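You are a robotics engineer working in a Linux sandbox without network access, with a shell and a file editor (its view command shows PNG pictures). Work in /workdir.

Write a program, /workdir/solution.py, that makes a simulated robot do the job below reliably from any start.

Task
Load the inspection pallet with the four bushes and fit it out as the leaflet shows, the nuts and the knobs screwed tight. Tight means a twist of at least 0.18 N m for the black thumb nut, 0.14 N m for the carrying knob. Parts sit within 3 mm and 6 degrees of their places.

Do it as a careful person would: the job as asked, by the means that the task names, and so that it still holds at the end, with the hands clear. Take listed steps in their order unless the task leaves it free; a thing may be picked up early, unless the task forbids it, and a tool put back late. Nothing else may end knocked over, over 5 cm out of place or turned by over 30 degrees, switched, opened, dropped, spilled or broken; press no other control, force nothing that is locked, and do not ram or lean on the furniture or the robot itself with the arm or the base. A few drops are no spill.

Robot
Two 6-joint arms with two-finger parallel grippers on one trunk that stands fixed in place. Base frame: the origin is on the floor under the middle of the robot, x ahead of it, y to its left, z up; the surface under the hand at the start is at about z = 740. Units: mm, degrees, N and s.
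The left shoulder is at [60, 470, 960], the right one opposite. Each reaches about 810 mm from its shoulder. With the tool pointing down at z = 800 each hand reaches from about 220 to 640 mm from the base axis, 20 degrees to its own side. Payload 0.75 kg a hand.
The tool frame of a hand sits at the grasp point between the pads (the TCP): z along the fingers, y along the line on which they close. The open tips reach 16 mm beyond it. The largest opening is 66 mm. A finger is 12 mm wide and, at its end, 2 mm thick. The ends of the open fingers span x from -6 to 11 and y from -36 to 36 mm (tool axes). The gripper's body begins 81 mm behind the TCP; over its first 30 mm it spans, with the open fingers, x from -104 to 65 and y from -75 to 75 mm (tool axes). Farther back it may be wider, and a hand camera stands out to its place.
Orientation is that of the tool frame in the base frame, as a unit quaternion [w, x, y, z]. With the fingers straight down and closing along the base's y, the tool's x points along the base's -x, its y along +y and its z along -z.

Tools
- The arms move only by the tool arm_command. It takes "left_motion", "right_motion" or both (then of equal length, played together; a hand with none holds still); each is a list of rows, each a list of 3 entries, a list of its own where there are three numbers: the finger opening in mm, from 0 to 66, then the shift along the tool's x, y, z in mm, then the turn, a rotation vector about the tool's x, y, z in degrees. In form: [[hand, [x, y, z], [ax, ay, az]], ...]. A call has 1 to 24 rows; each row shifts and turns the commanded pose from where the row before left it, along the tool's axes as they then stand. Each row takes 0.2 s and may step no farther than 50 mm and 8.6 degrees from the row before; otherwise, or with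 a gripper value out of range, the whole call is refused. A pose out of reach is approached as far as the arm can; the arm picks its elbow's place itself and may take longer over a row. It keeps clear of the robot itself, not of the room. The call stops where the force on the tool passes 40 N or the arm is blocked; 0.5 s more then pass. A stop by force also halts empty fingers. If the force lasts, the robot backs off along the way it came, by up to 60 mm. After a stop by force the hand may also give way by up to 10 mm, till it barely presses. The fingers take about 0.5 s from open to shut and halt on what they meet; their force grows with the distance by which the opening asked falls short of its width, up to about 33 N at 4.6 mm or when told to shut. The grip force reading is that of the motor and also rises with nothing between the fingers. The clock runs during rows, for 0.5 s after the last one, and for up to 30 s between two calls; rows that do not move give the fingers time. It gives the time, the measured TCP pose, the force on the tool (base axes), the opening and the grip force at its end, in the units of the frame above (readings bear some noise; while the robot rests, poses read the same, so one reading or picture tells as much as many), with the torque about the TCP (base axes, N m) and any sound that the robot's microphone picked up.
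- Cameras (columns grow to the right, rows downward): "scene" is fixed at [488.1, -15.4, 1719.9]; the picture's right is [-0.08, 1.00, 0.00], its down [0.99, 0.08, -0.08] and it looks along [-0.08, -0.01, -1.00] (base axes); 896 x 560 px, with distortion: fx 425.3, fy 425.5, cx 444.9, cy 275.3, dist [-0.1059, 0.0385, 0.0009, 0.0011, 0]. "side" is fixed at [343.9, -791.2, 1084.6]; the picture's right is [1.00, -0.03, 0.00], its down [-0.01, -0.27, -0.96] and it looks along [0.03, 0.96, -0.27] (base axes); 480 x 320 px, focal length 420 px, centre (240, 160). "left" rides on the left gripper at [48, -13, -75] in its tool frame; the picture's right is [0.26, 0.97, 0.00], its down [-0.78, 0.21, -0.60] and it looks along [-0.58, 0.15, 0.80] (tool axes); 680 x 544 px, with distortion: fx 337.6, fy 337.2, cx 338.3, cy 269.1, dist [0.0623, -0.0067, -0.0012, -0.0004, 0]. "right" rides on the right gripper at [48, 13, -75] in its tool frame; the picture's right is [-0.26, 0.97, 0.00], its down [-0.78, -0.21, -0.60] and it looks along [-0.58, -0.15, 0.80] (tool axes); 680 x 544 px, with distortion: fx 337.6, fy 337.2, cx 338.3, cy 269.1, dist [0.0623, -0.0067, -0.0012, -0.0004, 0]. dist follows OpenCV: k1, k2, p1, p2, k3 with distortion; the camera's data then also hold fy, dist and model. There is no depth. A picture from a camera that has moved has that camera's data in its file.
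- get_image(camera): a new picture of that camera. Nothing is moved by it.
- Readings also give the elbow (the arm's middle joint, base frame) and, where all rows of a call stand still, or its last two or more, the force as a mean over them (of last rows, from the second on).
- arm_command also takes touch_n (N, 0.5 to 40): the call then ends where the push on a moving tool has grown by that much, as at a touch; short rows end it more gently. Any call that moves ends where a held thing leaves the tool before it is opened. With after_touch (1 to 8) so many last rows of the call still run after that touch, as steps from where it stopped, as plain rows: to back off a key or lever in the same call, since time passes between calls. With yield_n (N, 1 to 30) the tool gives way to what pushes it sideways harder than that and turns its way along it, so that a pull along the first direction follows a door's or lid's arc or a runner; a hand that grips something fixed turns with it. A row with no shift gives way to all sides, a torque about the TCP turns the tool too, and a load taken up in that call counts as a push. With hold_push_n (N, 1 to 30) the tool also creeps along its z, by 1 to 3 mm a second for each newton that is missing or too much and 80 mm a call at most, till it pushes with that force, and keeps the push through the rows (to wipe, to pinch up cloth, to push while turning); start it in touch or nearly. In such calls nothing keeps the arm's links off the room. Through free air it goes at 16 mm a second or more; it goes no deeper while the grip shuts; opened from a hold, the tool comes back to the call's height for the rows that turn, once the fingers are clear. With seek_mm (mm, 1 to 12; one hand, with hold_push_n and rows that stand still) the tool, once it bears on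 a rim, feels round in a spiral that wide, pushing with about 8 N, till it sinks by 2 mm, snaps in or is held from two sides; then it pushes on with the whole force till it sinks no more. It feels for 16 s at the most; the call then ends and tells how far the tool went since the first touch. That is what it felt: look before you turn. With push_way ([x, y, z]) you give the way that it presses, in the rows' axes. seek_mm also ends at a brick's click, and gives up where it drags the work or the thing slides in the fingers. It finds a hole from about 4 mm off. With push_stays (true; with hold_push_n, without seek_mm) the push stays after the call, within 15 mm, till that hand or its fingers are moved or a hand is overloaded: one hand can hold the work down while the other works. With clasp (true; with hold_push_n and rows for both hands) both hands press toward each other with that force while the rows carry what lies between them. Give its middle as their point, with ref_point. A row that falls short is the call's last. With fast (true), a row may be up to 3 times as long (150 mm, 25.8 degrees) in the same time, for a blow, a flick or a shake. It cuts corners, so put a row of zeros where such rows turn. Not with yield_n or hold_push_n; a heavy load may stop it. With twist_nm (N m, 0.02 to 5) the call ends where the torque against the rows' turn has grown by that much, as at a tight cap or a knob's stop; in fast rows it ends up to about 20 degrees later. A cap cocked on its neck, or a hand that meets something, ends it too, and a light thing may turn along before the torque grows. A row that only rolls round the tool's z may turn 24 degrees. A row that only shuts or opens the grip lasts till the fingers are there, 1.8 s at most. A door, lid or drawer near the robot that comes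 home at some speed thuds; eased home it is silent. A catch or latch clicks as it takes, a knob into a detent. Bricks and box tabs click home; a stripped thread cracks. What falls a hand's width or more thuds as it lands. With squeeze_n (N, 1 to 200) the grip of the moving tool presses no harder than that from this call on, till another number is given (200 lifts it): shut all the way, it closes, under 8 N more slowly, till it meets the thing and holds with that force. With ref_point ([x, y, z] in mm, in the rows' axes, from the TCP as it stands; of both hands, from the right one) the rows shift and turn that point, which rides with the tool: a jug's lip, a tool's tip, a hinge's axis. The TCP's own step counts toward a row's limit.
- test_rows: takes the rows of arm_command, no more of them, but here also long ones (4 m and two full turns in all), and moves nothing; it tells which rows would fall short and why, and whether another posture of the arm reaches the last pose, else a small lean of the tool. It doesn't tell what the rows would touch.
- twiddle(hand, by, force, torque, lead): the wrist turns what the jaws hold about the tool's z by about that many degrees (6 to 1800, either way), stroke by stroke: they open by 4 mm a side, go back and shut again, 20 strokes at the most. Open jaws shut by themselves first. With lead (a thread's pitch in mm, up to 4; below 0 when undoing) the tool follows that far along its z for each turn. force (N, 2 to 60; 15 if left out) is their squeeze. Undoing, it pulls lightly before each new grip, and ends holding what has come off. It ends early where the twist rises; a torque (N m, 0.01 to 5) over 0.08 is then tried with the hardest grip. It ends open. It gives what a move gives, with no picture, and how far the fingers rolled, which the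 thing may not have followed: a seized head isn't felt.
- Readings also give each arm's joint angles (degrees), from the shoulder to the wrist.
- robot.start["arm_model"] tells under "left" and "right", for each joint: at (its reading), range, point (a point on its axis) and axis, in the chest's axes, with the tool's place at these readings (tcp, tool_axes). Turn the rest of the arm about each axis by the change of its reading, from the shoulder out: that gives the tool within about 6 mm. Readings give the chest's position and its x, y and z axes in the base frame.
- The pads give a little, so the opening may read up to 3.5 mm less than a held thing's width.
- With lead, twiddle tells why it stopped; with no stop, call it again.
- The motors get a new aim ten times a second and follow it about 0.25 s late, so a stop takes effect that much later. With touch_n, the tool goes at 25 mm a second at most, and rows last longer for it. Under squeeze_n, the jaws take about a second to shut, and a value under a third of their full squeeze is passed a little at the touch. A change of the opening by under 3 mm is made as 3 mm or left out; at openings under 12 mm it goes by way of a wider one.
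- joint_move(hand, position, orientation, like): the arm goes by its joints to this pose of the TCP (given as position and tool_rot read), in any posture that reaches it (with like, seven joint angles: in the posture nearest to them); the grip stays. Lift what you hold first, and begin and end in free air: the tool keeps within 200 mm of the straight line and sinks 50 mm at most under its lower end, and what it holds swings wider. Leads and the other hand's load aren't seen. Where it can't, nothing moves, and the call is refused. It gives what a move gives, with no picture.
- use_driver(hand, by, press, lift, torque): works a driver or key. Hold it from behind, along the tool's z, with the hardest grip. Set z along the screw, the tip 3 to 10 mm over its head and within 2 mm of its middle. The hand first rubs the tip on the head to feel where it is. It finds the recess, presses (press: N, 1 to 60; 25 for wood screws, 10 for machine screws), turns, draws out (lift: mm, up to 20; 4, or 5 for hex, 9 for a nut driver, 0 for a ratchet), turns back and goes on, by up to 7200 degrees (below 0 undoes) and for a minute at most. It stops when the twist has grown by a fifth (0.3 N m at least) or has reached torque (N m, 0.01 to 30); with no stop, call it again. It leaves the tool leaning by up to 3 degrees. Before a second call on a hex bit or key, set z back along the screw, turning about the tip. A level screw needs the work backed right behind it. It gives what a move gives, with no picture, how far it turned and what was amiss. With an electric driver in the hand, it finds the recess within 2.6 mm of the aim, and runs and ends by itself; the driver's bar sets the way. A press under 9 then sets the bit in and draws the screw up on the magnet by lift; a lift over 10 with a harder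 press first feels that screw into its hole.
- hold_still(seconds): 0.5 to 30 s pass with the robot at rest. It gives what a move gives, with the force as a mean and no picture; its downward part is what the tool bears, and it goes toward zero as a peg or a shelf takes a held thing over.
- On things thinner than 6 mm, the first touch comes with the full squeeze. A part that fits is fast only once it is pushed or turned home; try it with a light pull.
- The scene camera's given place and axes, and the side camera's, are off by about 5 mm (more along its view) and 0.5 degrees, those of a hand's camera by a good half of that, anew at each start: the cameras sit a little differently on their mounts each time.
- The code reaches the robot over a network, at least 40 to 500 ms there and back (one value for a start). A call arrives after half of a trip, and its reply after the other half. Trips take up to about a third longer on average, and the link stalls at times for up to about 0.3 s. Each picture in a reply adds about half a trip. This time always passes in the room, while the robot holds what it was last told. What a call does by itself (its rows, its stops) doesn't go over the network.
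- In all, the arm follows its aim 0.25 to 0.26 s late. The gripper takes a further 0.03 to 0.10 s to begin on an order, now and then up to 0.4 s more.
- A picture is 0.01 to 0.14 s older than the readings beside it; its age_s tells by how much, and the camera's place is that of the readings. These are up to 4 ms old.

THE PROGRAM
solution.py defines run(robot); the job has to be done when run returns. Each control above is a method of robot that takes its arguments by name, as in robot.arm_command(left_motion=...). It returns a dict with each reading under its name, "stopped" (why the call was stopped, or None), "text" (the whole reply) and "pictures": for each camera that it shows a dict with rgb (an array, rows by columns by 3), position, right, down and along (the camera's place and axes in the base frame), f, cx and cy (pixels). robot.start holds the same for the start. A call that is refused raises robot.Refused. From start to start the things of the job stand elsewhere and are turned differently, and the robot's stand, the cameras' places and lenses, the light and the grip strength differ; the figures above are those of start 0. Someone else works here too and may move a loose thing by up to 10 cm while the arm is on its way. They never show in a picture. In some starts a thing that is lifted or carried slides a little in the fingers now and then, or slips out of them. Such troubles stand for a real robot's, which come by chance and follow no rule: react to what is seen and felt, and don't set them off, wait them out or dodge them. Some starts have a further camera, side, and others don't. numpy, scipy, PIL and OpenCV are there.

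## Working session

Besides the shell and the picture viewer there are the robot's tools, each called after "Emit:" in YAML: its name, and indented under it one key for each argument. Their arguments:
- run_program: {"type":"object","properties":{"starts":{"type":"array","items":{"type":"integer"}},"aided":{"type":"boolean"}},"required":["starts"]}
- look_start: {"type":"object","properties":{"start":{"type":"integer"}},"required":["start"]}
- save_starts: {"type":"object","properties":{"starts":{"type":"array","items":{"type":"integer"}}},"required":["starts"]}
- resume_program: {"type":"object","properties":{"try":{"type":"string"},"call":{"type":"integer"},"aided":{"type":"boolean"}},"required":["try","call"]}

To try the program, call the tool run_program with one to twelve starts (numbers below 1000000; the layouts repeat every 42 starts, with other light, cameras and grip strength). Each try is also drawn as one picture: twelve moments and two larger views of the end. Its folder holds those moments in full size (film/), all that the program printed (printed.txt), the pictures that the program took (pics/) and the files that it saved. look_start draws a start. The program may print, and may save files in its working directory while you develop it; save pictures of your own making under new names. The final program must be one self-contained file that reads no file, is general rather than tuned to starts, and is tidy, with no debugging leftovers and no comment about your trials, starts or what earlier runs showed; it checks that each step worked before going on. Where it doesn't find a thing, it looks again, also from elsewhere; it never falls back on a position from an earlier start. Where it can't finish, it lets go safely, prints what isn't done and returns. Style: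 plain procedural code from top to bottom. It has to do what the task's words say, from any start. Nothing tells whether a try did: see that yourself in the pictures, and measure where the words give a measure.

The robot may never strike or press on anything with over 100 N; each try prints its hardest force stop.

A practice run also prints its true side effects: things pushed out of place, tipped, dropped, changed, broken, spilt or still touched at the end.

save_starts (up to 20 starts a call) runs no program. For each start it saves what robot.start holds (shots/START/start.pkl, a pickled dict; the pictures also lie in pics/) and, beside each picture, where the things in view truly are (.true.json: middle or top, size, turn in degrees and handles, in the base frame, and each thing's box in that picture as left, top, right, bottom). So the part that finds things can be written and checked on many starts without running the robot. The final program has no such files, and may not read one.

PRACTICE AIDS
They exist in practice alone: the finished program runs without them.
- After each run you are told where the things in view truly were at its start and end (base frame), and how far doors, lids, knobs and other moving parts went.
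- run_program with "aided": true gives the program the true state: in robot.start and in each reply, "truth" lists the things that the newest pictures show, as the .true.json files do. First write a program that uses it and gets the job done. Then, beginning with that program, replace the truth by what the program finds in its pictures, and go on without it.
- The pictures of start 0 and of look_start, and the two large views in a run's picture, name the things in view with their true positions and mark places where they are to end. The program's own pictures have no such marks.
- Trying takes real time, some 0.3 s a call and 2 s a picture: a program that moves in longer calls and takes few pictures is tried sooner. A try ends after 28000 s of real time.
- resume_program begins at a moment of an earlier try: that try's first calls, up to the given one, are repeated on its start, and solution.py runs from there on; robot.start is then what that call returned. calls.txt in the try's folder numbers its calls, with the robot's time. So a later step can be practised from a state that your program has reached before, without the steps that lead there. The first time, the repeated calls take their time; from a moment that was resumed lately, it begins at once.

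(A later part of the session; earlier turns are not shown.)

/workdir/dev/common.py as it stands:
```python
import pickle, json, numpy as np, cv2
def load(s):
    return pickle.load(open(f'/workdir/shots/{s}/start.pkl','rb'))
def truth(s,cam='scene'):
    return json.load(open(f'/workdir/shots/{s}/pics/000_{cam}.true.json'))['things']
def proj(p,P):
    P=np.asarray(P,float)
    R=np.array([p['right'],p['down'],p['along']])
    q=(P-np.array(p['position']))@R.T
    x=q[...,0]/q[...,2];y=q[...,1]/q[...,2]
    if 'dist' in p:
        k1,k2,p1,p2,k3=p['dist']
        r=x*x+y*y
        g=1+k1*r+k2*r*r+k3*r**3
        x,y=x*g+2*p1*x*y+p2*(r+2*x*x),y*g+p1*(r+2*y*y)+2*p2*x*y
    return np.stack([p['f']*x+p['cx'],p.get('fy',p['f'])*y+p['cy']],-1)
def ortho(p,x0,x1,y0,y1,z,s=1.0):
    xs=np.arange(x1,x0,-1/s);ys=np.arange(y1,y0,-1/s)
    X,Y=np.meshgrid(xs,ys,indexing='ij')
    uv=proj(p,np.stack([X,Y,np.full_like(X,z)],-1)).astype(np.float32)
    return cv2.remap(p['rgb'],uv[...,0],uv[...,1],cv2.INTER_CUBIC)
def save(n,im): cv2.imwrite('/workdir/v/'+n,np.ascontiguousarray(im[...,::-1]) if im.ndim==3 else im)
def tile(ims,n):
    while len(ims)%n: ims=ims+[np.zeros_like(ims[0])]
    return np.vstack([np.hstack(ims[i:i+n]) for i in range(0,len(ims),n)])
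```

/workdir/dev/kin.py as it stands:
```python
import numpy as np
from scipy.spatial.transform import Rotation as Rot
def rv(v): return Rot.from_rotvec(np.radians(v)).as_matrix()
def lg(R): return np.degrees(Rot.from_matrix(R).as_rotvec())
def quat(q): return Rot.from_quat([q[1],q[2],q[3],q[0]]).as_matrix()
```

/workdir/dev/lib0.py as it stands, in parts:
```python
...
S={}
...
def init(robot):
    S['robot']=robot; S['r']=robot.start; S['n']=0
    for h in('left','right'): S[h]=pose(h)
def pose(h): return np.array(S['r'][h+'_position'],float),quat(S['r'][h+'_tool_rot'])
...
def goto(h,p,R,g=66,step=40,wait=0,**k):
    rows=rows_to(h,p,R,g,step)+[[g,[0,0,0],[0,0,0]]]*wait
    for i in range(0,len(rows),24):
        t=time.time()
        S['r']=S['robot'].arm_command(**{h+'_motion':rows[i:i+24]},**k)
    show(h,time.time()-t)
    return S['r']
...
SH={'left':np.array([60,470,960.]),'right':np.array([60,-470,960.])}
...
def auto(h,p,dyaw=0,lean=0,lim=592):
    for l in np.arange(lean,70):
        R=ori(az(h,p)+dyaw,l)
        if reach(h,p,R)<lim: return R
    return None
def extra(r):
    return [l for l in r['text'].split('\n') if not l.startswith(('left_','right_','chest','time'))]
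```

View /workdir/v/m.png

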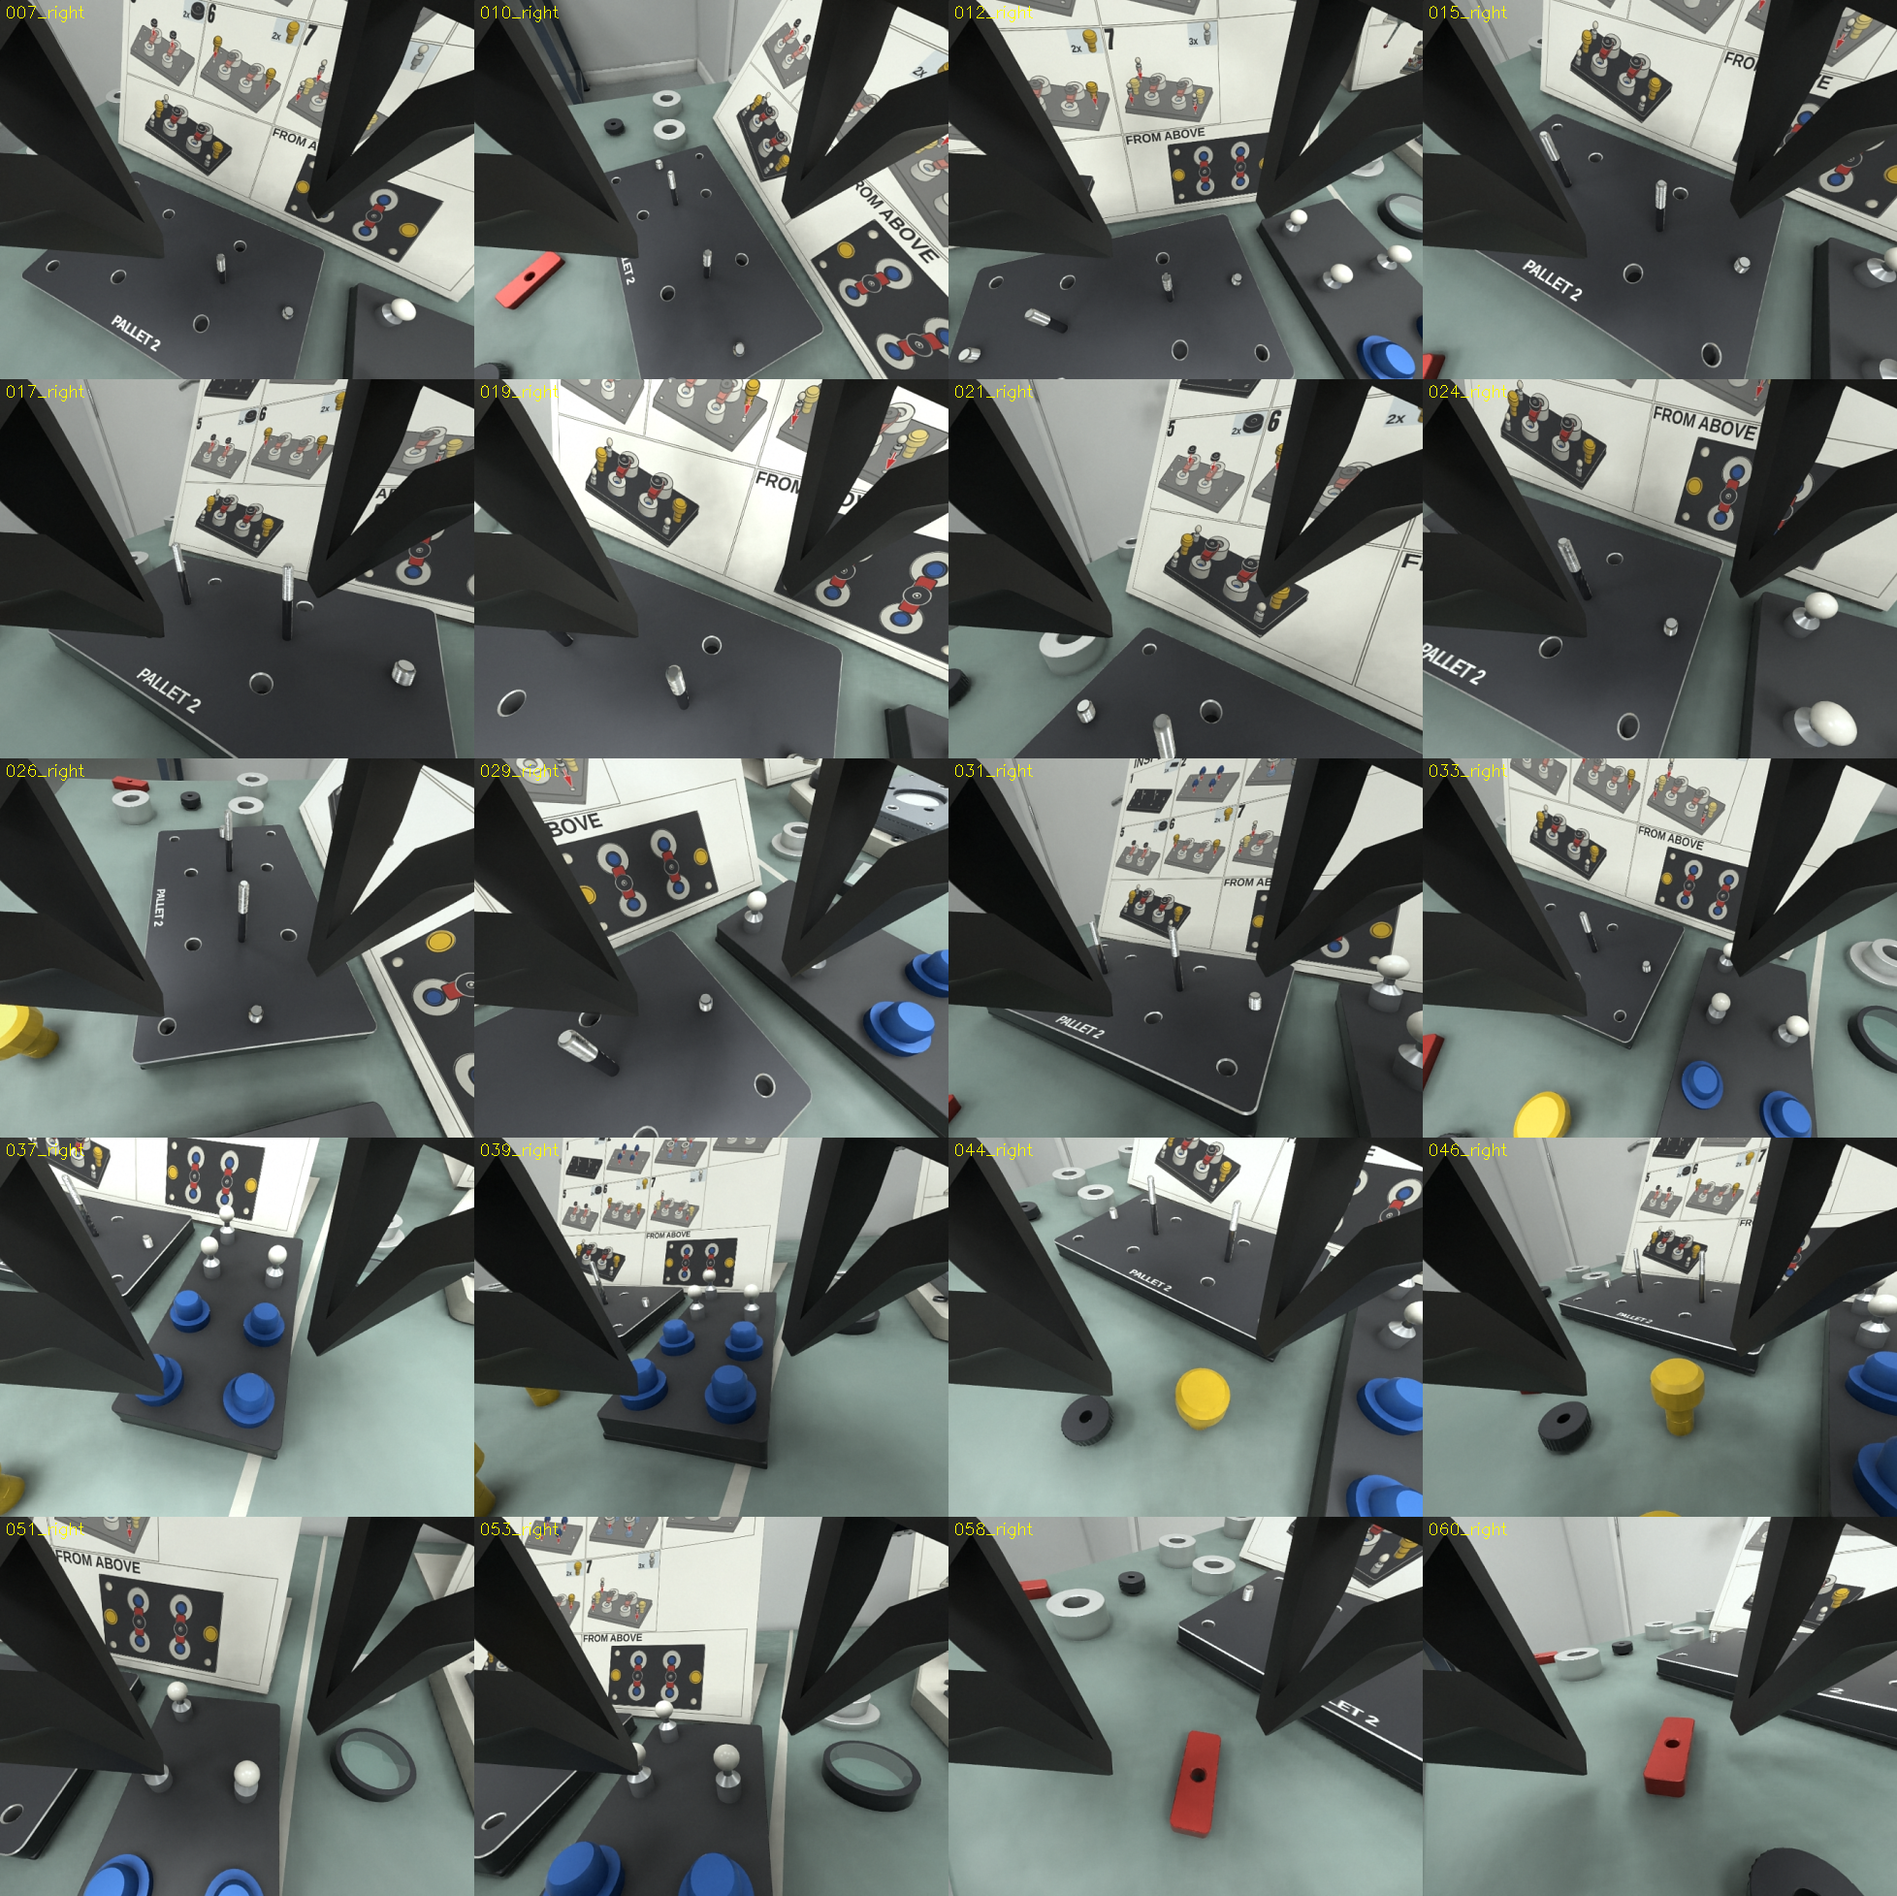

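```bash
cd /workdir/dev; cat > a.py <<'E'
from common import *
D='../runs/005_start17/pics/'
L=[('017',375,435,50),('017',412,320,70),('017',578,420,50),('031',420,480,70),('039',365,365,60),('046',365,370,70),('053',362,368,55),('060',352,345,70),('046',205,415,50),('058',187,140,60),('026',250,385,100),('037',355,375,60)]
ims=[]
for n,x,y,r in L:
    im=cv2.imread(D+n+'_right.png')[::-1,::-1,::-1]
    c=cv2.getRectSubPix(np.ascontiguousarray(im),(2*r,2*r),(x,y))
    c=(255*(c/255.)**0.7).astype(np.uint8)
    ims.append(cv2.resize(c,(400,400),interpolation=cv2.INTER_CUBIC))
save('m.png',tile(ims,4))
E
python3 a.py
```

```text
(no output)
```

View /workdir/v/m.png

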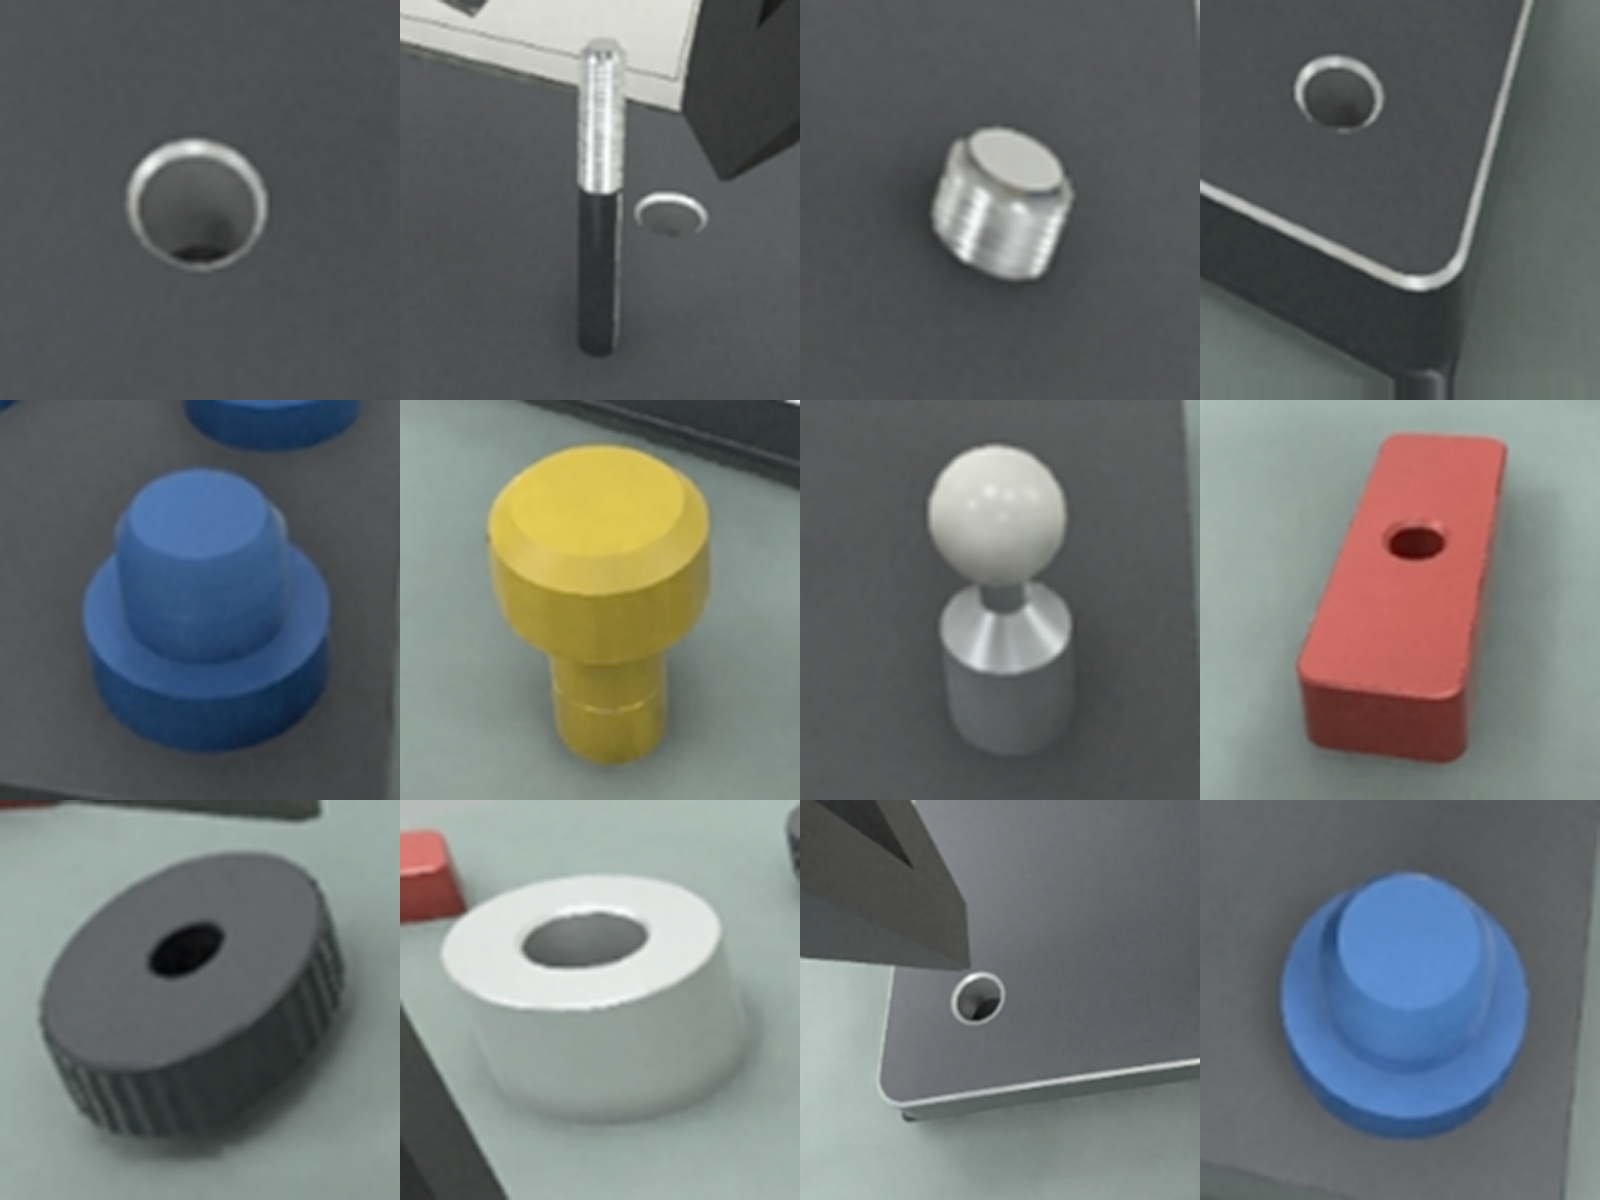

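```bash
cd /workdir/dev; cat > geo0.py <<'E'
from common import *
from kin import *
from scipy.optimize import least_squares
D='../runs/005_start17/pics/'
def cam(n,D=D):
    p=json.load(open(D+n+'.json'));p['rgb']=cv2.imread(D+n+'.png')[...,::-1].copy();return p
C={'007':((0,0),dict(NL=(54,271),m1=(121,282),m2=(172,218),m3=(205,329),m4=(244,251),cFR=(332,255),cNL=(20,283))),
'010':((1,0),dict(m1=(655,219),m2=(719,197),m3=(680,299),m4=(755,264),FL=(712,159),cFR=(840,336),cFL=(718,147))),
'012':((2,0),dict(FL=(1014,288),m2=(1087,288),m4=(1184,263),m3=(1202,356),NR=(1285,359),cFR=(1250,218),cFL=(997,274))),
'015':((3,0),dict(FL=(1585,129),m2=(1625,160),m4=(1711,198),m3=(1663,279),NR=(1743,362),cFR=(1818,205))),
'026':((0,2),dict(NL=(178,854),FL=(278,851),m1=(195,889),m2=(272,884),m3=(196,962),m4=(293,953),NR=(170,1046),cNR=(133,1084),cFR=(386,1050)))}
def pts(g):
    a,b,c,d=g
    return dict(NL=(-a,-b),FL=(-a,b),NR=(a,-b),m1=(-c,-d),m2=(-c,d),m3=(c,-d),m4=(c,d),cFR=(118,70),cFL=(-118,70),cNL=(-118,-70),cNR=(118,-70))
cams={n:cam(n+'_right') for n in C}
def moved(p,x):
    q=dict(p);R=rv(x[3:]);q['position']=np.array(p['position'])+x[:3]
    for k in('right','down','along'):q[k]=R@p[k]
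    return q
def res(x):
    P=pts(x[:4]);o=[]
    for i,(n,(t,c)) in enumerate(C.items()):
        q=moved(cams[n],x[4+6*i:10+6*i])
        for k,v in c.items():
            uv=np.array([679,543])-(np.array(v)-[483*t[0],386.2*t[1]])*680/483
            o+=list(proj(q,rv([0,0,-86])@[*P[k],0]+[468,-31,758])-uv)
    return o
if __name__=='__main__':
    r=least_squares(res,[102,54,44,34]+[0]*30);print(r.x[:4],np.std(r.fun));print(r.x[4:].reshape(-1,6).round(1))
E
python3 geo0.py
```

```text
[100.7871409   52.32221745  42.14727621  36.15933211] 0.7445541992512713
[[-4.3  2.  -3.3 -0.4 -1.8  1.9]
 [-6.4  3.7 -1.3 -1.  -2.6  1.8]
 [-7.6  5.4 -4.3 -0.8 -2.7  1.8]
 [-4.8  3.5 -3.  -0.9 -2.   2.4]
 [-3.1  2.5 -1.5 -0.6 -2.1  2.6]]
```

```bash
cd /workdir/dev; cat > vis0.py <<'E'
from common import *
from kin import *
import glob
from scipy.optimize import least_squares
def cam(f):
    p=json.load(open(f[:-4]+'.json'));p['rgb']=cv2.imread(f)[...,::-1].copy()
    p['L']=np.log(cv2.GaussianBlur(p['rgb'].astype(np.float32).mean(2),(0,0),0.7)+25);return p
def moved(p,x,piv=None):
    q=dict(p);R=rv(x[3:]);c=np.array(p['position']);piv=c if piv is None else piv
    q['position']=piv+R@(c-piv)+x[:3]
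    for k in('right','down','along'):q[k]=R@p[k]
    return q
def samp(im,uv): return cv2.remap(im,uv[...,0].astype(np.float32),uv[...,1].astype(np.float32),cv2.INTER_LINEAR,borderMode=cv2.BORDER_REPLICATE)
def model(g):
    a,b,c,d,r,r2,W=g;Lh=117.2
    P=[];N=[]
    t=np.arange(20)*2*np.pi/20;e=np.stack([np.cos(t),np.sin(t)],1)
    for h,rr in [((-a,-b),r2),((-a,b),r2),((a,-b),r2),((-c,-d),r),((-c,d),r),((c,-d),r),((c,d),r)]:
        P.append(h+rr*e);N.append(-e)
    for s in(1,-1):
        u=np.arange(-112,113,4.);P.append(np.stack([u,u*0+s*W],1));N.append(np.tile([0,s],(len(u),1)))
        u=np.arange(-64,65,4.);P.append(np.stack([u*0+s*Lh,u],1));N.append(np.tile([s,0],(len(u),1)))
    P=np.vstack(P);N=np.vstack(N);z=np.zeros((len(P),1))
    return np.hstack([P,z]),np.hstack([N,z])
def normals(q,P,N):
    uv=proj(q,P);T=np.cross([0,0,1],N);t=proj(q,P+0.1*T)-uv;n=np.stack([t[:,1],-t[:,0]],1);n/=np.linalg.norm(n,axis=1)[:,None]
    n*=np.sign(((proj(q,P+0.1*N)-uv)*n).sum(1))[:,None];return uv,n
def vis(q,P,uv,mask):
    z=(P-q['position'])@q['along'];dist=np.linalg.norm(P-q['position'],axis=1)
    return (z>0.55*dist)&(uv[:,0]>3)&(uv[:,0]<676)&(uv[:,1]>3)&(uv[:,1]<540)&(samp(mask,uv[None])[0]==0)
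def measure(q,P,N,W,mask):
    uv,n=normals(q,P,N);ok=vis(q,P,uv,mask);s=np.arange(-W-1,W+1.01,0.5)
    pr=samp(q['L'],uv[:,None]+s[None,:,None]*n[:,None]);g=pr[:,2:]-pr[:,:-2];s=s[1:-1]
    k=(np.minimum(g,0.15+0.2*g)*np.exp(-0.5*(s/W)**2))[:,1:-1].argmax(1)+1;i=np.arange(len(P))
    a,b,c=g[i,k-1],g[i,k],g[i,k+1];off=s[k]+0.5*np.clip(0.5*(a-c)/np.minimum(a-2*b+c,-1e-6),-1,1)
    return uv+off[:,None]*n,n,ok&(b>0.03),ok
def track(p,x,P,N,mask,piv,Ws=(12,8,5,3,2)):
    for W in Ws:
        m,n,ok,v=measure(moved(p,x,piv),P,N,W,mask)
        f=lambda x:np.r_[((proj(moved(p,x,piv),P[ok])-m[ok])*n[ok]).sum(1),x/[30,30,30,10,10,10]]
        r=least_squares(f,x,loss='cauchy',f_scale=W/4,max_nfev=8);x=r.x
    e=r.fun[:-6]
    return x,(np.abs(e)<1).sum(),v.sum(),np.median(np.abs(e)) if len(e) else 9,(m,n,ok)
def fmask(fs):
    mx=np.sort([cv2.imread(f).max(2) for f in fs],0)[-1]
    return cv2.dilate((mx<72).astype(np.uint8),np.ones((9,9),np.uint8))
E
cat > geo1.py <<'E'
from vis0 import *
g=[101,53,42,36,5,5,69.2];rng=np.random.default_rng(0);obs=[]
for run,c,yaw in [('005_start25',[459,-15,758],-90),('005_start17',[468,-31,758],-86),('005_start1',[480,-9,758],-84)]:
  Rp=rv([0,0,yaw]);P,N=model(g);P=P@Rp.T+c;N=N@Rp.T
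  for h in('right','left'):
    fs=sorted(glob.glob(f'../runs/{run}/pics/*{h}.png'));mask=fmask(fs);x0=np.zeros(6)
    for k,f in enumerate(fs[:13 if h=='right' else 8]):
        p=cam(f);piv=np.array(p['position'])+90*np.array(p['along'])
        best=max((track(p,x0+(j>0)*rng.normal(size=6)*[4,4,4,2,2,2],P,N,mask,piv) for j in range(30 if k<2 else 8)),key=lambda t:t[1])
        x,n,v,e,o=best
        if n>0.6*v: x0=x;obs.append((p,piv,x,o,Rp,c))
        print(run[4:],f[-13:-4],piv.round(0),x.round(1),n,v,round(e,2))
pickle.dump(obs,open('obs.pkl','wb'))
def res(z):
    P0,_=model(z[:7]);o=[]
    for i,(p,piv,x,(m,n,ok),Rp,c) in enumerate(obs):
        o.append(((proj(moved(p,z[7+6*i:13+6*i],piv),P0[ok]@Rp.T+c)-m[ok])*n[ok]).sum(1))
    return np.concatenate(o)
obs=obs[1::3]
r=least_squares(res,np.r_[g,np.concatenate([o[2] for o in obs])],loss='cauchy',f_scale=0.5,max_nfev=15);print(r.x[:7])
E
time python3 geo1.py
```

```text
start25 000_right [ 338. -113.  990.] [-1.9 -2.7 -8.8  2.   1.4  0.6] 157 218 0.18
start25 007_right [462. -77. 906.] [ -7.8  -1.8 -12.    2.3  -2.8   0.8] 156 214 0.26
start25 009_right [461. -73. 904.] [ 2.7  0.6 -8.3  2.8  1.   0.8] 178 259 0.29
start25 012_right [463. -76. 900.] [-3.3 -3.3 -8.5  2.1 -0.4  1.1] 104 156 0.47
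start25 014_right [442. -73. 842.] [  2.1  -1.7 -11.4   2.4  -0.4   0.2] 136 203 0.3
start25 016_right [427. -60. 829.] [ 7.7 -1.5 -7.8  1.4 -0.5 -0.6] 134 194 0.27
start25 018_right [497. -59. 839.] [  6.6  -1.6 -10.9   2.5   2.    0.7] 81 116 0.19
start25 021_right [494.  34. 849.] [ 7.3 -0.3 -9.7  1.6  1.3  0.6] 81 102 0.14
start25 023_right [ 459. -113.  824.] [ -0.1   1.7 -11.4   2.2  -3.4   0. ] 143 171 0.2
start25 025_right [ 455. -113.  827.] [ 1.4  4.6 -8.8  2.3  0.6 -0. ] 175 290 0.29
start25 028_right [ 459. -118.  828.] [ -5.1  -7.1 -12.9   3.3  -3.    1.1] 67 67 0.07
start25 030_right [ 410. -116.  827.] [ -4.1   0.2 -11.7   0.2  -5.4  -2.8] 117 216 0.25
start25 032_right [ 408. -163.  884.] [  1.6   0.6 -12.5   2.4  -0.7  -0.1] 144 210 0.37
start25 /000_left [ 383.  174. 1002.] [  4.1  11.8 -13.7  -1.2   1.6  -0.9] 105 137 0.31
start25 /072_left [463.  39. 905.] [-14.4   6.1  -5.6   1.5  -3.7  -0.2] 156 221 0.27
start25 /075_left [463.  46. 895.] [-4.1  2.   0.6  2.2 -0.  -0.6] 108 164 0.53
start25 /077_left [442.  45. 840.] [-4.1  5.3 -3.4  1.2 -1.6 -0.5] 139 195 0.33
start25 /079_left [427.  32. 826.] [-1.   4.7 -6.3  1.6 -0.6 -0.5] 125 191 0.2
start25 /081_left [496.  31. 839.] [-0.6  7.9 -4.1 -0.2  0.7 -1.4] 81 121 0.22
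start25 /084_left [463.  87. 824.] [-5.6  2.3 -2.3  1.3 -3.1 -0.2] 138 168 0.23
start25 /086_left [462.  91. 825.] [-5.8  5.5 -3.6  0.1 -3.1 -1.5] 69 89 0.13
start17 000_right [ 349.  -70. 1027.] [-5.3  9.9 -3.7 -0.5 -2.9  1.4] 175 273 0.28
start17 007_right [469. -92. 905.] [-4.1  3.1 -3.7 -0.4 -2.4  2. ] 135 229 0.23
start17 010_right [469. -88. 905.] [-2.9  2.7 -3.2 -0.7 -2.1  1.9] 147 242 0.21
start17 012_right [472. -92. 905.] [-8.   1.8 -5.9  0.4 -4.4  2.3] 119 188 0.5
start17 015_right [450. -90. 842.] [-4.5  2.3 -6.2  0.1 -3.3  2.5] 159 217 0.39
start17 017_right [435. -77. 829.] [-5.2  5.3 -4.8 -0.4 -3.2  2.9] 133 203 0.29
start17 019_right [507. -76. 840.] [-1.   1.9 -5.3  0.1 -1.6  2.4] 75 98 0.26
start17 021_right [503.  18. 852.] [-0.7  4.7 -6.2  0.3 -1.9  2.7] 82 102 0.16
start17 024_right [ 471. -132.  826.] [-7.6  4.3 -8.4 -0.2 -6.1  2.4] 132 153 0.11
start17 026_right [ 466. -131.  827.] [-2.3  2.8 -3.2 -0.7 -1.8  2.4] 176 291 0.29
start17 029_right [ 469. -137.  828.] [-7.6  2.9 -7.9  1.  -6.1  3.6] 74 88 0.11
start17 031_right [ 419. -133.  828.] [-6.   8.4 -4.6 -0.6 -3.   2.9] 152 230 0.36
start17 033_right [ 419. -180.  884.] [-6.8  6.3 -9.  -0.7 -4.1  2.1] 130 159 0.13
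start17 /000_left [ 436.  317. 1014.] [ 15.  162.5  32.6 -15.8   4.9  -3.8] 53 82 0.22
start17 /067_left [473.  28. 903.] [-15.5 161.3   9.7 -16.7  -2.4   3.4] 73 253 0.14
start17 /069_left [473.  30. 902.] [-44.8 156.5 147.1  -4.2   1.5  -0.3] 39 157 0.08
start17 /071_left [453.  26. 854.] [-10.8 146.  -18.2 -24.4  -0.5   3.5] 48 204 0.09
start17 /074_left [436.  16. 825.] [-14.7 146.8  21.2 -17.    0.2  -1. ] 68 273 0.09
start17 /076_left [507.  17. 839.] [ 46.6 143.5  29.6 -15.5   0.3 -16.4] 19 170 0.35
start17 /078_left [470.  74. 825.] [ -1.3 179.4  83.5  -9.5   0.3   2.6] 20 91 0.26
start17 /081_left [473.  75. 832.] [ 0.5  1.8 -0.2 -3.2 -0.2 -1.1] 34 94 0.2
start1 000_right [ 337. -116. 1021.] [ 2.5 -2.1  1.  -3.  -1.3  1.9] 151 217 0.2
start1 007_right [484. -66. 904.] [-4.6 -2.8 -3.4 -2.6 -3.1  1.8] 149 216 0.22
start1 010_right [480. -64. 891.] [ 0.8 -0.8 -1.3 -2.8 -0.9  2. ] 149 250 0.24
start1 012_right [484. -69. 900.] [-4.9 -6.1 -3.3 -2.1 -3.4  2.2] 106 165 0.58
start1 014_right [462. -69. 839.] [ 0.5 -2.7 -3.6 -2.4 -2.1  2.5] 142 212 0.38
start1 017_right [446. -54. 828.] [-0.2 -0.3 -5.  -2.7 -1.8  3.2] 131 191 0.29
start1 019_right [519. -53. 838.] [-4.7 -0.4 -0.6 -3.3 -3.4  1.8] 70 97 0.21
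start1 021_right [515.  39. 848.] [-4.4 -2.9  0.4 -3.7 -1.9  1.6] 80 104 0.18
start1 024_right [ 481. -108.  826.] [-2.7  0.2 -6.2 -2.4 -4.8  2.2] 132 143 0.08
start1 026_right [ 478. -107.  827.] [ 1.5  1.6 -1.  -2.8 -0.5  2.3] 176 289 0.27
start1 029_right [ 481. -113.  828.] [-2.8 -4.4 -4.7 -1.  -4.2  3.4] 67 73 0.1
start1 031_right [ 430. -110.  826.] [ 0.2  4.5 -6.1 -2.7 -1.6  3.1] 151 206 0.3
start1 033_right [ 432. -156.  885.] [ -3.7   4.7 -12.9  -3.4  -4.7   1.5] 125 154 0.15
start1 /000_left [409. 207. 998.] [ -2.5   5.5 -15.1  -2.1   2.   -1.1] 85 111 0.26
start1 /073_left [482.  50. 902.] [-18.2   5.5 -11.5   0.7  -5.4  -1.6] 151 220 0.2
start1 /076_left [484.  52. 903.] [-4.6  4.2 -4.6  0.7  0.7 -1.6] 95 136 0.49
start1 /078_left [466.  47. 856.] [ -8.4   7.7 -10.7   0.1  -3.1  -1.6] 145 206 0.33
start1 /080_left [448.  39. 825.] [ -5.2   8.  -14.4   1.   -4.4  -0.5] 94 192 0.26
start1 /082_left [519.  36. 838.] [ 1.9 11.9 -8.9 -2.7  1.2 -2.8] 85 120 0.2
start1 /085_left [482.  93. 823.] [-11.    5.4   4.3   3.2 -10.7  -4.6] 66 180 0.1
start1 /087_left [482.  97. 824.] [-20.8   3.8  -5.6   1.6 -18.2  -6.8] 22 84 0.18
[100.21627964  52.11318044  42.09363712  36.0808571    6.12640398
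   5.28132709  69.08342018]
real	0m19.970s
user	0m21.366s
sys	0m0.332s
```

```bash
cd /workdir/dev; sed -i 's/g=\[101,53,42,36,5,5,69.2\]/g=[100,52,42,36,6.15,5.2,69.1]/; s/if n>0.6\*v:/if n>0.7*v and abs(x).max()<25:/; s/key=lambda t:t\[1\])/key=lambda t:t[1]*(abs(t[0]).max()<25))/' geo1.py; sed -i 's/Lh=117.2/Lh=117.1/' vis0.py; python3 geo1.py
```

```text
start25 000_right [ 338. -113.  990.] [-1.8 -3.5 -9.9  2.2  1.3  0.7] 186 218 0.16
start25 007_right [462. -77. 906.] [ 3.5 -1.2 -8.9  2.2  1.5  0.7] 197 218 0.18
start25 009_right [461. -73. 904.] [ 2.2  3.5 -8.5  2.3  0.9  0.7] 230 258 0.31
start25 012_right [463. -76. 900.] [ 1.  -3.6 -8.9  2.3  0.9  1. ] 146 157 0.31
start25 014_right [442. -73. 842.] [ 3.9 -1.  -9.8  2.2  0.9  0.1] 182 204 0.17
start25 016_right [427. -60. 829.] [ 8.3 -0.9 -6.4  1.3  0.3 -0.7] 162 195 0.17
start25 018_right [497. -59. 839.] [ 3.1 -0.5 -8.9  2.3  0.4  0.6] 101 118 0.16
start25 021_right [494.  34. 849.] [ 5.9 -1.7 -7.7  1.4  1.3  0.5] 92 103 0.16
start25 023_right [ 459. -113.  824.] [ 4.7  1.6 -8.8  2.3  0.2  0. ] 152 174 0.13
start25 025_right [ 455. -113.  827.] [ 1.5  4.8 -9.   2.3  0.7 -0. ] 251 290 0.3
start25 028_right [ 459. -118.  828.] [-0.6 -5.  -9.9  2.2  0.4  0.1] 67 67 0.09
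start25 030_right [ 410. -116.  827.] [ -4.1   0.3 -11.5   0.1  -5.3  -2.8] 108 215 0.22
start25 032_right [ 408. -163.  884.] [ 3.4  0.5 -9.9  2.3  0.4 -0.2] 176 210 0.18
start25 /000_left [ 383.  174. 1002.] [ 1.4  4.5 -0.7  1.   1.4 -0.5] 104 133 0.18
start25 /072_left [463.  39. 905.] [-2.8  5.8 -1.5  1.4  0.7 -0.2] 198 224 0.16
start25 /075_left [463.  46. 895.] [-1.4  3.7 -0.4  1.6  0.7 -0.5] 148 164 0.37
start25 /077_left [442.  45. 840.] [-1.1  4.4 -0.4  1.4  0.4 -0.4] 174 196 0.12
start25 /079_left [427.  32. 826.] [-0.3  4.2 -3.8  1.7  0.6 -0.5] 154 192 0.13
start25 /081_left [496.  31. 839.] [-1.4  5.2 -2.6  1.1  0.9 -0.6] 113 120 0.15
start25 /084_left [463.  87. 824.] [-0.1  2.5  0.2  1.1  0.5 -0.4] 156 172 0.15
start25 /086_left [462.  91. 825.] [ 0.1  3.6 -0.1  0.8  1.1 -0.4] 87 89 0.15
start17 000_right [ 349.  -70. 1027.] [-5.   9.3 -4.3 -0.4 -2.9  1.5] 228 272 0.2
start17 007_right [469. -92. 905.] [-3.7  3.5 -3.7 -0.5 -2.3  2. ] 213 228 0.2
start17 010_right [469. -88. 905.] [-2.8  2.8 -3.5 -0.7 -2.1  2. ] 220 244 0.22
start17 012_right [472. -92. 905.] [-3.7  5.4 -3.6 -0.5 -2.6  1.9] 179 188 0.27
start17 015_right [450. -90. 842.] [-3.3  3.5 -4.3 -0.3 -2.3  2.4] 196 218 0.17
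start17 017_right [435. -77. 829.] [-5.1  6.1 -3.  -0.6 -2.4  2.9] 169 203 0.22
start17 019_right [507. -76. 840.] [-3.9  3.8 -3.5 -0.6 -2.5  2. ] 89 99 0.21
start17 021_right [503.  18. 852.] [-3.5  4.2 -3.8 -0.5 -2.4  2.2] 96 104 0.15
start17 024_right [ 471. -132.  826.] [-3.   4.7 -3.8 -0.4 -2.3  2.3] 148 158 0.12
start17 026_right [ 466. -131.  827.] [-2.3  2.9 -3.5 -0.7 -1.8  2.4] 252 291 0.24
start17 029_right [ 469. -137.  828.] [-3.3  6.4 -4.  -0.5 -2.7  2.5] 83 90 0.12
start17 031_right [ 419. -133.  828.] [-6.4  8.4 -2.5 -0.7 -2.3  3. ] 179 230 0.28
start17 033_right [ 419. -180.  884.] [-3.8  4.8 -3.5 -0.5 -2.2  2.4] 148 162 0.14
start17 /000_left [ 436.  317. 1014.] [-8.9 -4.4  6.5  1.2 -1.8  2.4] 40 48 0.19
start17 /067_left [473.  28. 903.] [-4.4  3.5 -1.2 -1.  -1.1  1.7] 202 236 0.24
start17 /069_left [473.  30. 902.] [-4.4  0.9 -0.2 -0.9 -0.6  1.5] 139 157 0.29
start17 /071_left [453.  26. 854.] [-3.3  2.4 -1.  -0.8 -1.4  1.7] 178 206 0.17
start17 /074_left [436.  16. 825.] [-2.5  2.4 -1.6 -1.2 -0.3  1.6] 149 200 0.29
start17 /076_left [507.  17. 839.] [-2.8  3.2 -1.1 -1.4 -0.8  1.5] 101 118 0.2
start17 /078_left [470.  74. 825.] [ 1.1 -2.2 -0.7 -0.7 -1.5  1.1] 164 183 0.2
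start17 /081_left [473.  75. 832.] [-0.8 -5.4 -0.6 -0.2 -0.9  1.1] 90 100 0.19
start1 000_right [ 337. -116. 1021.] [ 2.6 -4.7 -1.2 -2.5 -1.4  2.1] 181 218 0.15
start1 007_right [484. -66. 904.] [ 2.  -1.1 -0.8 -3.  -0.6  1.8] 205 218 0.26
start1 010_right [480. -64. 891.] [ 0.7 -0.8 -1.6 -2.8 -0.9  2. ] 219 254 0.28
start1 012_right [484. -69. 900.] [ 1.  -2.4 -1.1 -3.  -1.1  1.9] 150 165 0.26
start1 014_right [462. -69. 839.] [ 2.2 -1.4 -1.4 -2.8 -0.8  2.4] 189 213 0.19
start1 017_right [446. -54. 828.] [-0.1  0.4 -3.1 -2.9 -1.   3.1] 160 192 0.2
start1 019_right [519. -53. 838.] [ 0.9 -1.1 -1.7 -3.  -0.6  2.2] 84 91 0.15
start1 021_right [515.  39. 848.] [ 0.1 -0.5 -4.1 -3.  -1.2  2.2] 90 102 0.18
start1 024_right [ 481. -108.  826.] [ 2.1  0.9 -1.6 -2.8 -0.9  2.3] 141 149 0.13
start1 026_right [ 478. -107.  827.] [ 1.6  1.8 -1.2 -2.8 -0.5  2.3] 249 289 0.28
start1 029_right [ 481. -113.  828.] [ 2.  -1.6 -0.9 -2.  -0.7  2.3] 75 75 0.14
start1 031_right [ 430. -110.  826.] [-0.3  4.4 -4.  -2.9 -0.9  3.1] 170 206 0.23
start1 033_right [ 432. -156.  885.] [ 3.   1.  -0.7 -2.8 -0.4  2.4] 147 166 0.14
start1 /000_left [409. 207. 998.] [-0.2  4.9 -7.3 -1.5  2.7 -1. ] 89 114 0.15
start1 /073_left [482.  50. 902.] [-0.4  6.9 -5.7 -0.1  1.4 -1.6] 195 226 0.19
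start1 /076_left [484.  52. 903.] [-0.3  6.3 -5.6  0.   1.9 -1.5] 115 134 0.34
start1 /078_left [466.  47. 856.] [-0.3  7.6 -5.5 -0.3  1.5 -1.4] 182 207 0.17
start1 /080_left [448.  39. 825.] [ 3.6  8.5 -7.4  0.5  1.1 -0.4] 162 194 0.16
start1 /082_left [519.  36. 838.] [ 1.5  7.8 -6.8 -0.4  1.7 -1.5] 100 119 0.16
start1 /085_left [482.  93. 823.] [ 6.   9.6  6.9  0.3 -1.3 -5.7] 67 188 0.09
start1 /087_left [482.  97. 824.] [ 19.8   6.9 -18.4   4.6  -2.9  -2.7] 16 74 0.14
[99.93294347 51.99480732 42.02816103 35.97991444  6.48827953  5.42657336
 69.12029557]
```

```bash
cd /workdir; cat >> dev/lib0.py <<'E'
L1=np.hypot(300,59.55);AL=np.degrees(np.arctan2(59.55,300))
def ik(h,p,R):
    w=np.array(p)-199.7*R[:,2]-SH[h]; d=np.linalg.norm(w)
    b=np.arccos(np.clip((d*d-L1*L1-9e4)/(600*L1),-1,1))
    q1=np.degrees(np.arctan2(w[1],w[0])); q3=np.degrees(b)+AL
    q2=np.degrees(np.arctan2(np.hypot(*w[:2]),w[2])-np.arctan2(300*np.sin(b),L1+300*np.cos(b)))-AL
    return np.r_[q1,q2,q3,Rot.from_matrix((rv([0,0,q1])@rv([0,q2+q3,0])).T@R).as_euler('ZYZ',degrees=True)]
def fk(h,q):
    R=rv([0,0,q[0]])@rv([0,q[1],0]); p=SH[h]+R@[59.55,0,300]
    R=R@rv([0,q[2],0]); p=p+R@[0,0,300]
    R=R@rv([0,0,q[3]])@rv([0,q[4],0]); p=p+R@[0,0,199.7]
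    return p,R@rv([0,0,q[5]])
LOG=[]
import builtins
def print(*a):
    with open('log.txt','a') as f: builtins.print(*a,file=f)
def show(h,dt=0):
    r=S['r'];p,R=pose(h)
    LOG.append((h,S[h],{k:v for k,v in r.items() if k not in('pictures','truth')})); pickle.dump(LOG,open('log.pkl','wb'))
    print('t',r['time'],h,'cmd',S[h][0].round(1),'err',(p-S[h][0]).round(1),'dq',(ik(h,p,R)-ik(h,*S[h])).round(2),'F',r[h+'_ft_force'],'T',r[h+'_wrist_torque'],'g',r[h+'_opening'],r[h+'_grip_force'],r['stopped'],[e for e in extra(r) if 'allow' not in e])
def pic(c,name=None):
    r=S['robot'].get_image(camera=c); LOG.append(('pic',c))
    return r['pictures'][c]
np.set_printoptions(suppress=True,linewidth=200)
E
cat dev/lib0.py > solution.py; cat >> solution.py <<'E'
def run(robot):
    init(robot); t0=time.time()
    import os; print(os.getcwd(), os.path.exists('/workdir/dev/lib0.py'))
    T=robot.start['truth']; P=T[0]; c=np.array(P['centre']); c[2]=0; Rp=rv([0,0,P['yaw']])
    for h,s in (('left',1),('right',-1)):
        p=(300,s*430,1000); goto(h,p,auto(h,p))
    pic('scene')
    for h,s in (('left',1),('right',-1)):
        p=c+(40,s*70,900); R=auto(h,p,s*25,35)
        for g in (66,44,28,14,0):
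            goto(h,p,R,g,wait=2); pic(h)
        if h=='left':
            p=(300,s*430,1000); goto(h,p,auto(h,p))
    p=c+(-30,-70,865); R=auto(h,p,lim=580); goto(h,p,R); pic(h)
    q=ik(h,p,R)
    for j in range(6):
        for d in (1.5,0.75,0,-0.75,-1.5,0):
            goto(h,*fk(h,q+np.eye(6)[j]*d*(1 if j<3 else 1.5)))
            if abs(d)==1.5: pic(h)
    for i in range(3):
        S['r']=robot.hold_still(seconds=3); show(h)
    pic(h)
    print('touch')
    p=c+Rp@(75,-35,0)+(0,0,800); R=auto(h,p); goto(h,p,R,0); pic(h)
    goto(h,p-(0,0,45),R,0,step=3,touch_n=4); pic(h)
    goto(h,*S[h],0)
    goto(h,S[h][0]+(0,0,45),R,0)
    print(robot.test_rows(right_motion=[[66,[-600,0,0],[0,0,0]]])['text'])
    def jm(p,R):
        q=Rot.from_matrix(R).as_quat()
        S['r']=robot.joint_move(hand=h,position=list(p),orientation=[q[3],*q[:3]]); S[h]=(np.array(p,float),R); show(h)
    jm(p,R)
    print(robot.test_rows(right_motion=[[66,[-600,0,0],[0,0,0]]])['text'])
    print('press')
    for z in (20,25,30,35,40,45,50): goto(h,p-(0,0,z),R,0,step=5)
    pic(h)
    goto(h,p+(0,0,60),R,0)
    print('drag')
    p=c+Rp@(42,0,0)+(0,0,860); R=auto(h,p,20); goto(h,p,R,40); pic(h)
    p[2]=800; goto(h,p,R,40,step=10); pic(h); goto(h,p,R,0); pic(h)
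    for i in range(6):
        p=p+(-10,-1,0); goto(h,p,R,0,step=4)
    pic(h)
    goto(h,p,R,40); p[2]=880; goto(h,p,R,40); pic(h)
    print('real',time.time()-t0)
E
```

```text
(no output)
```

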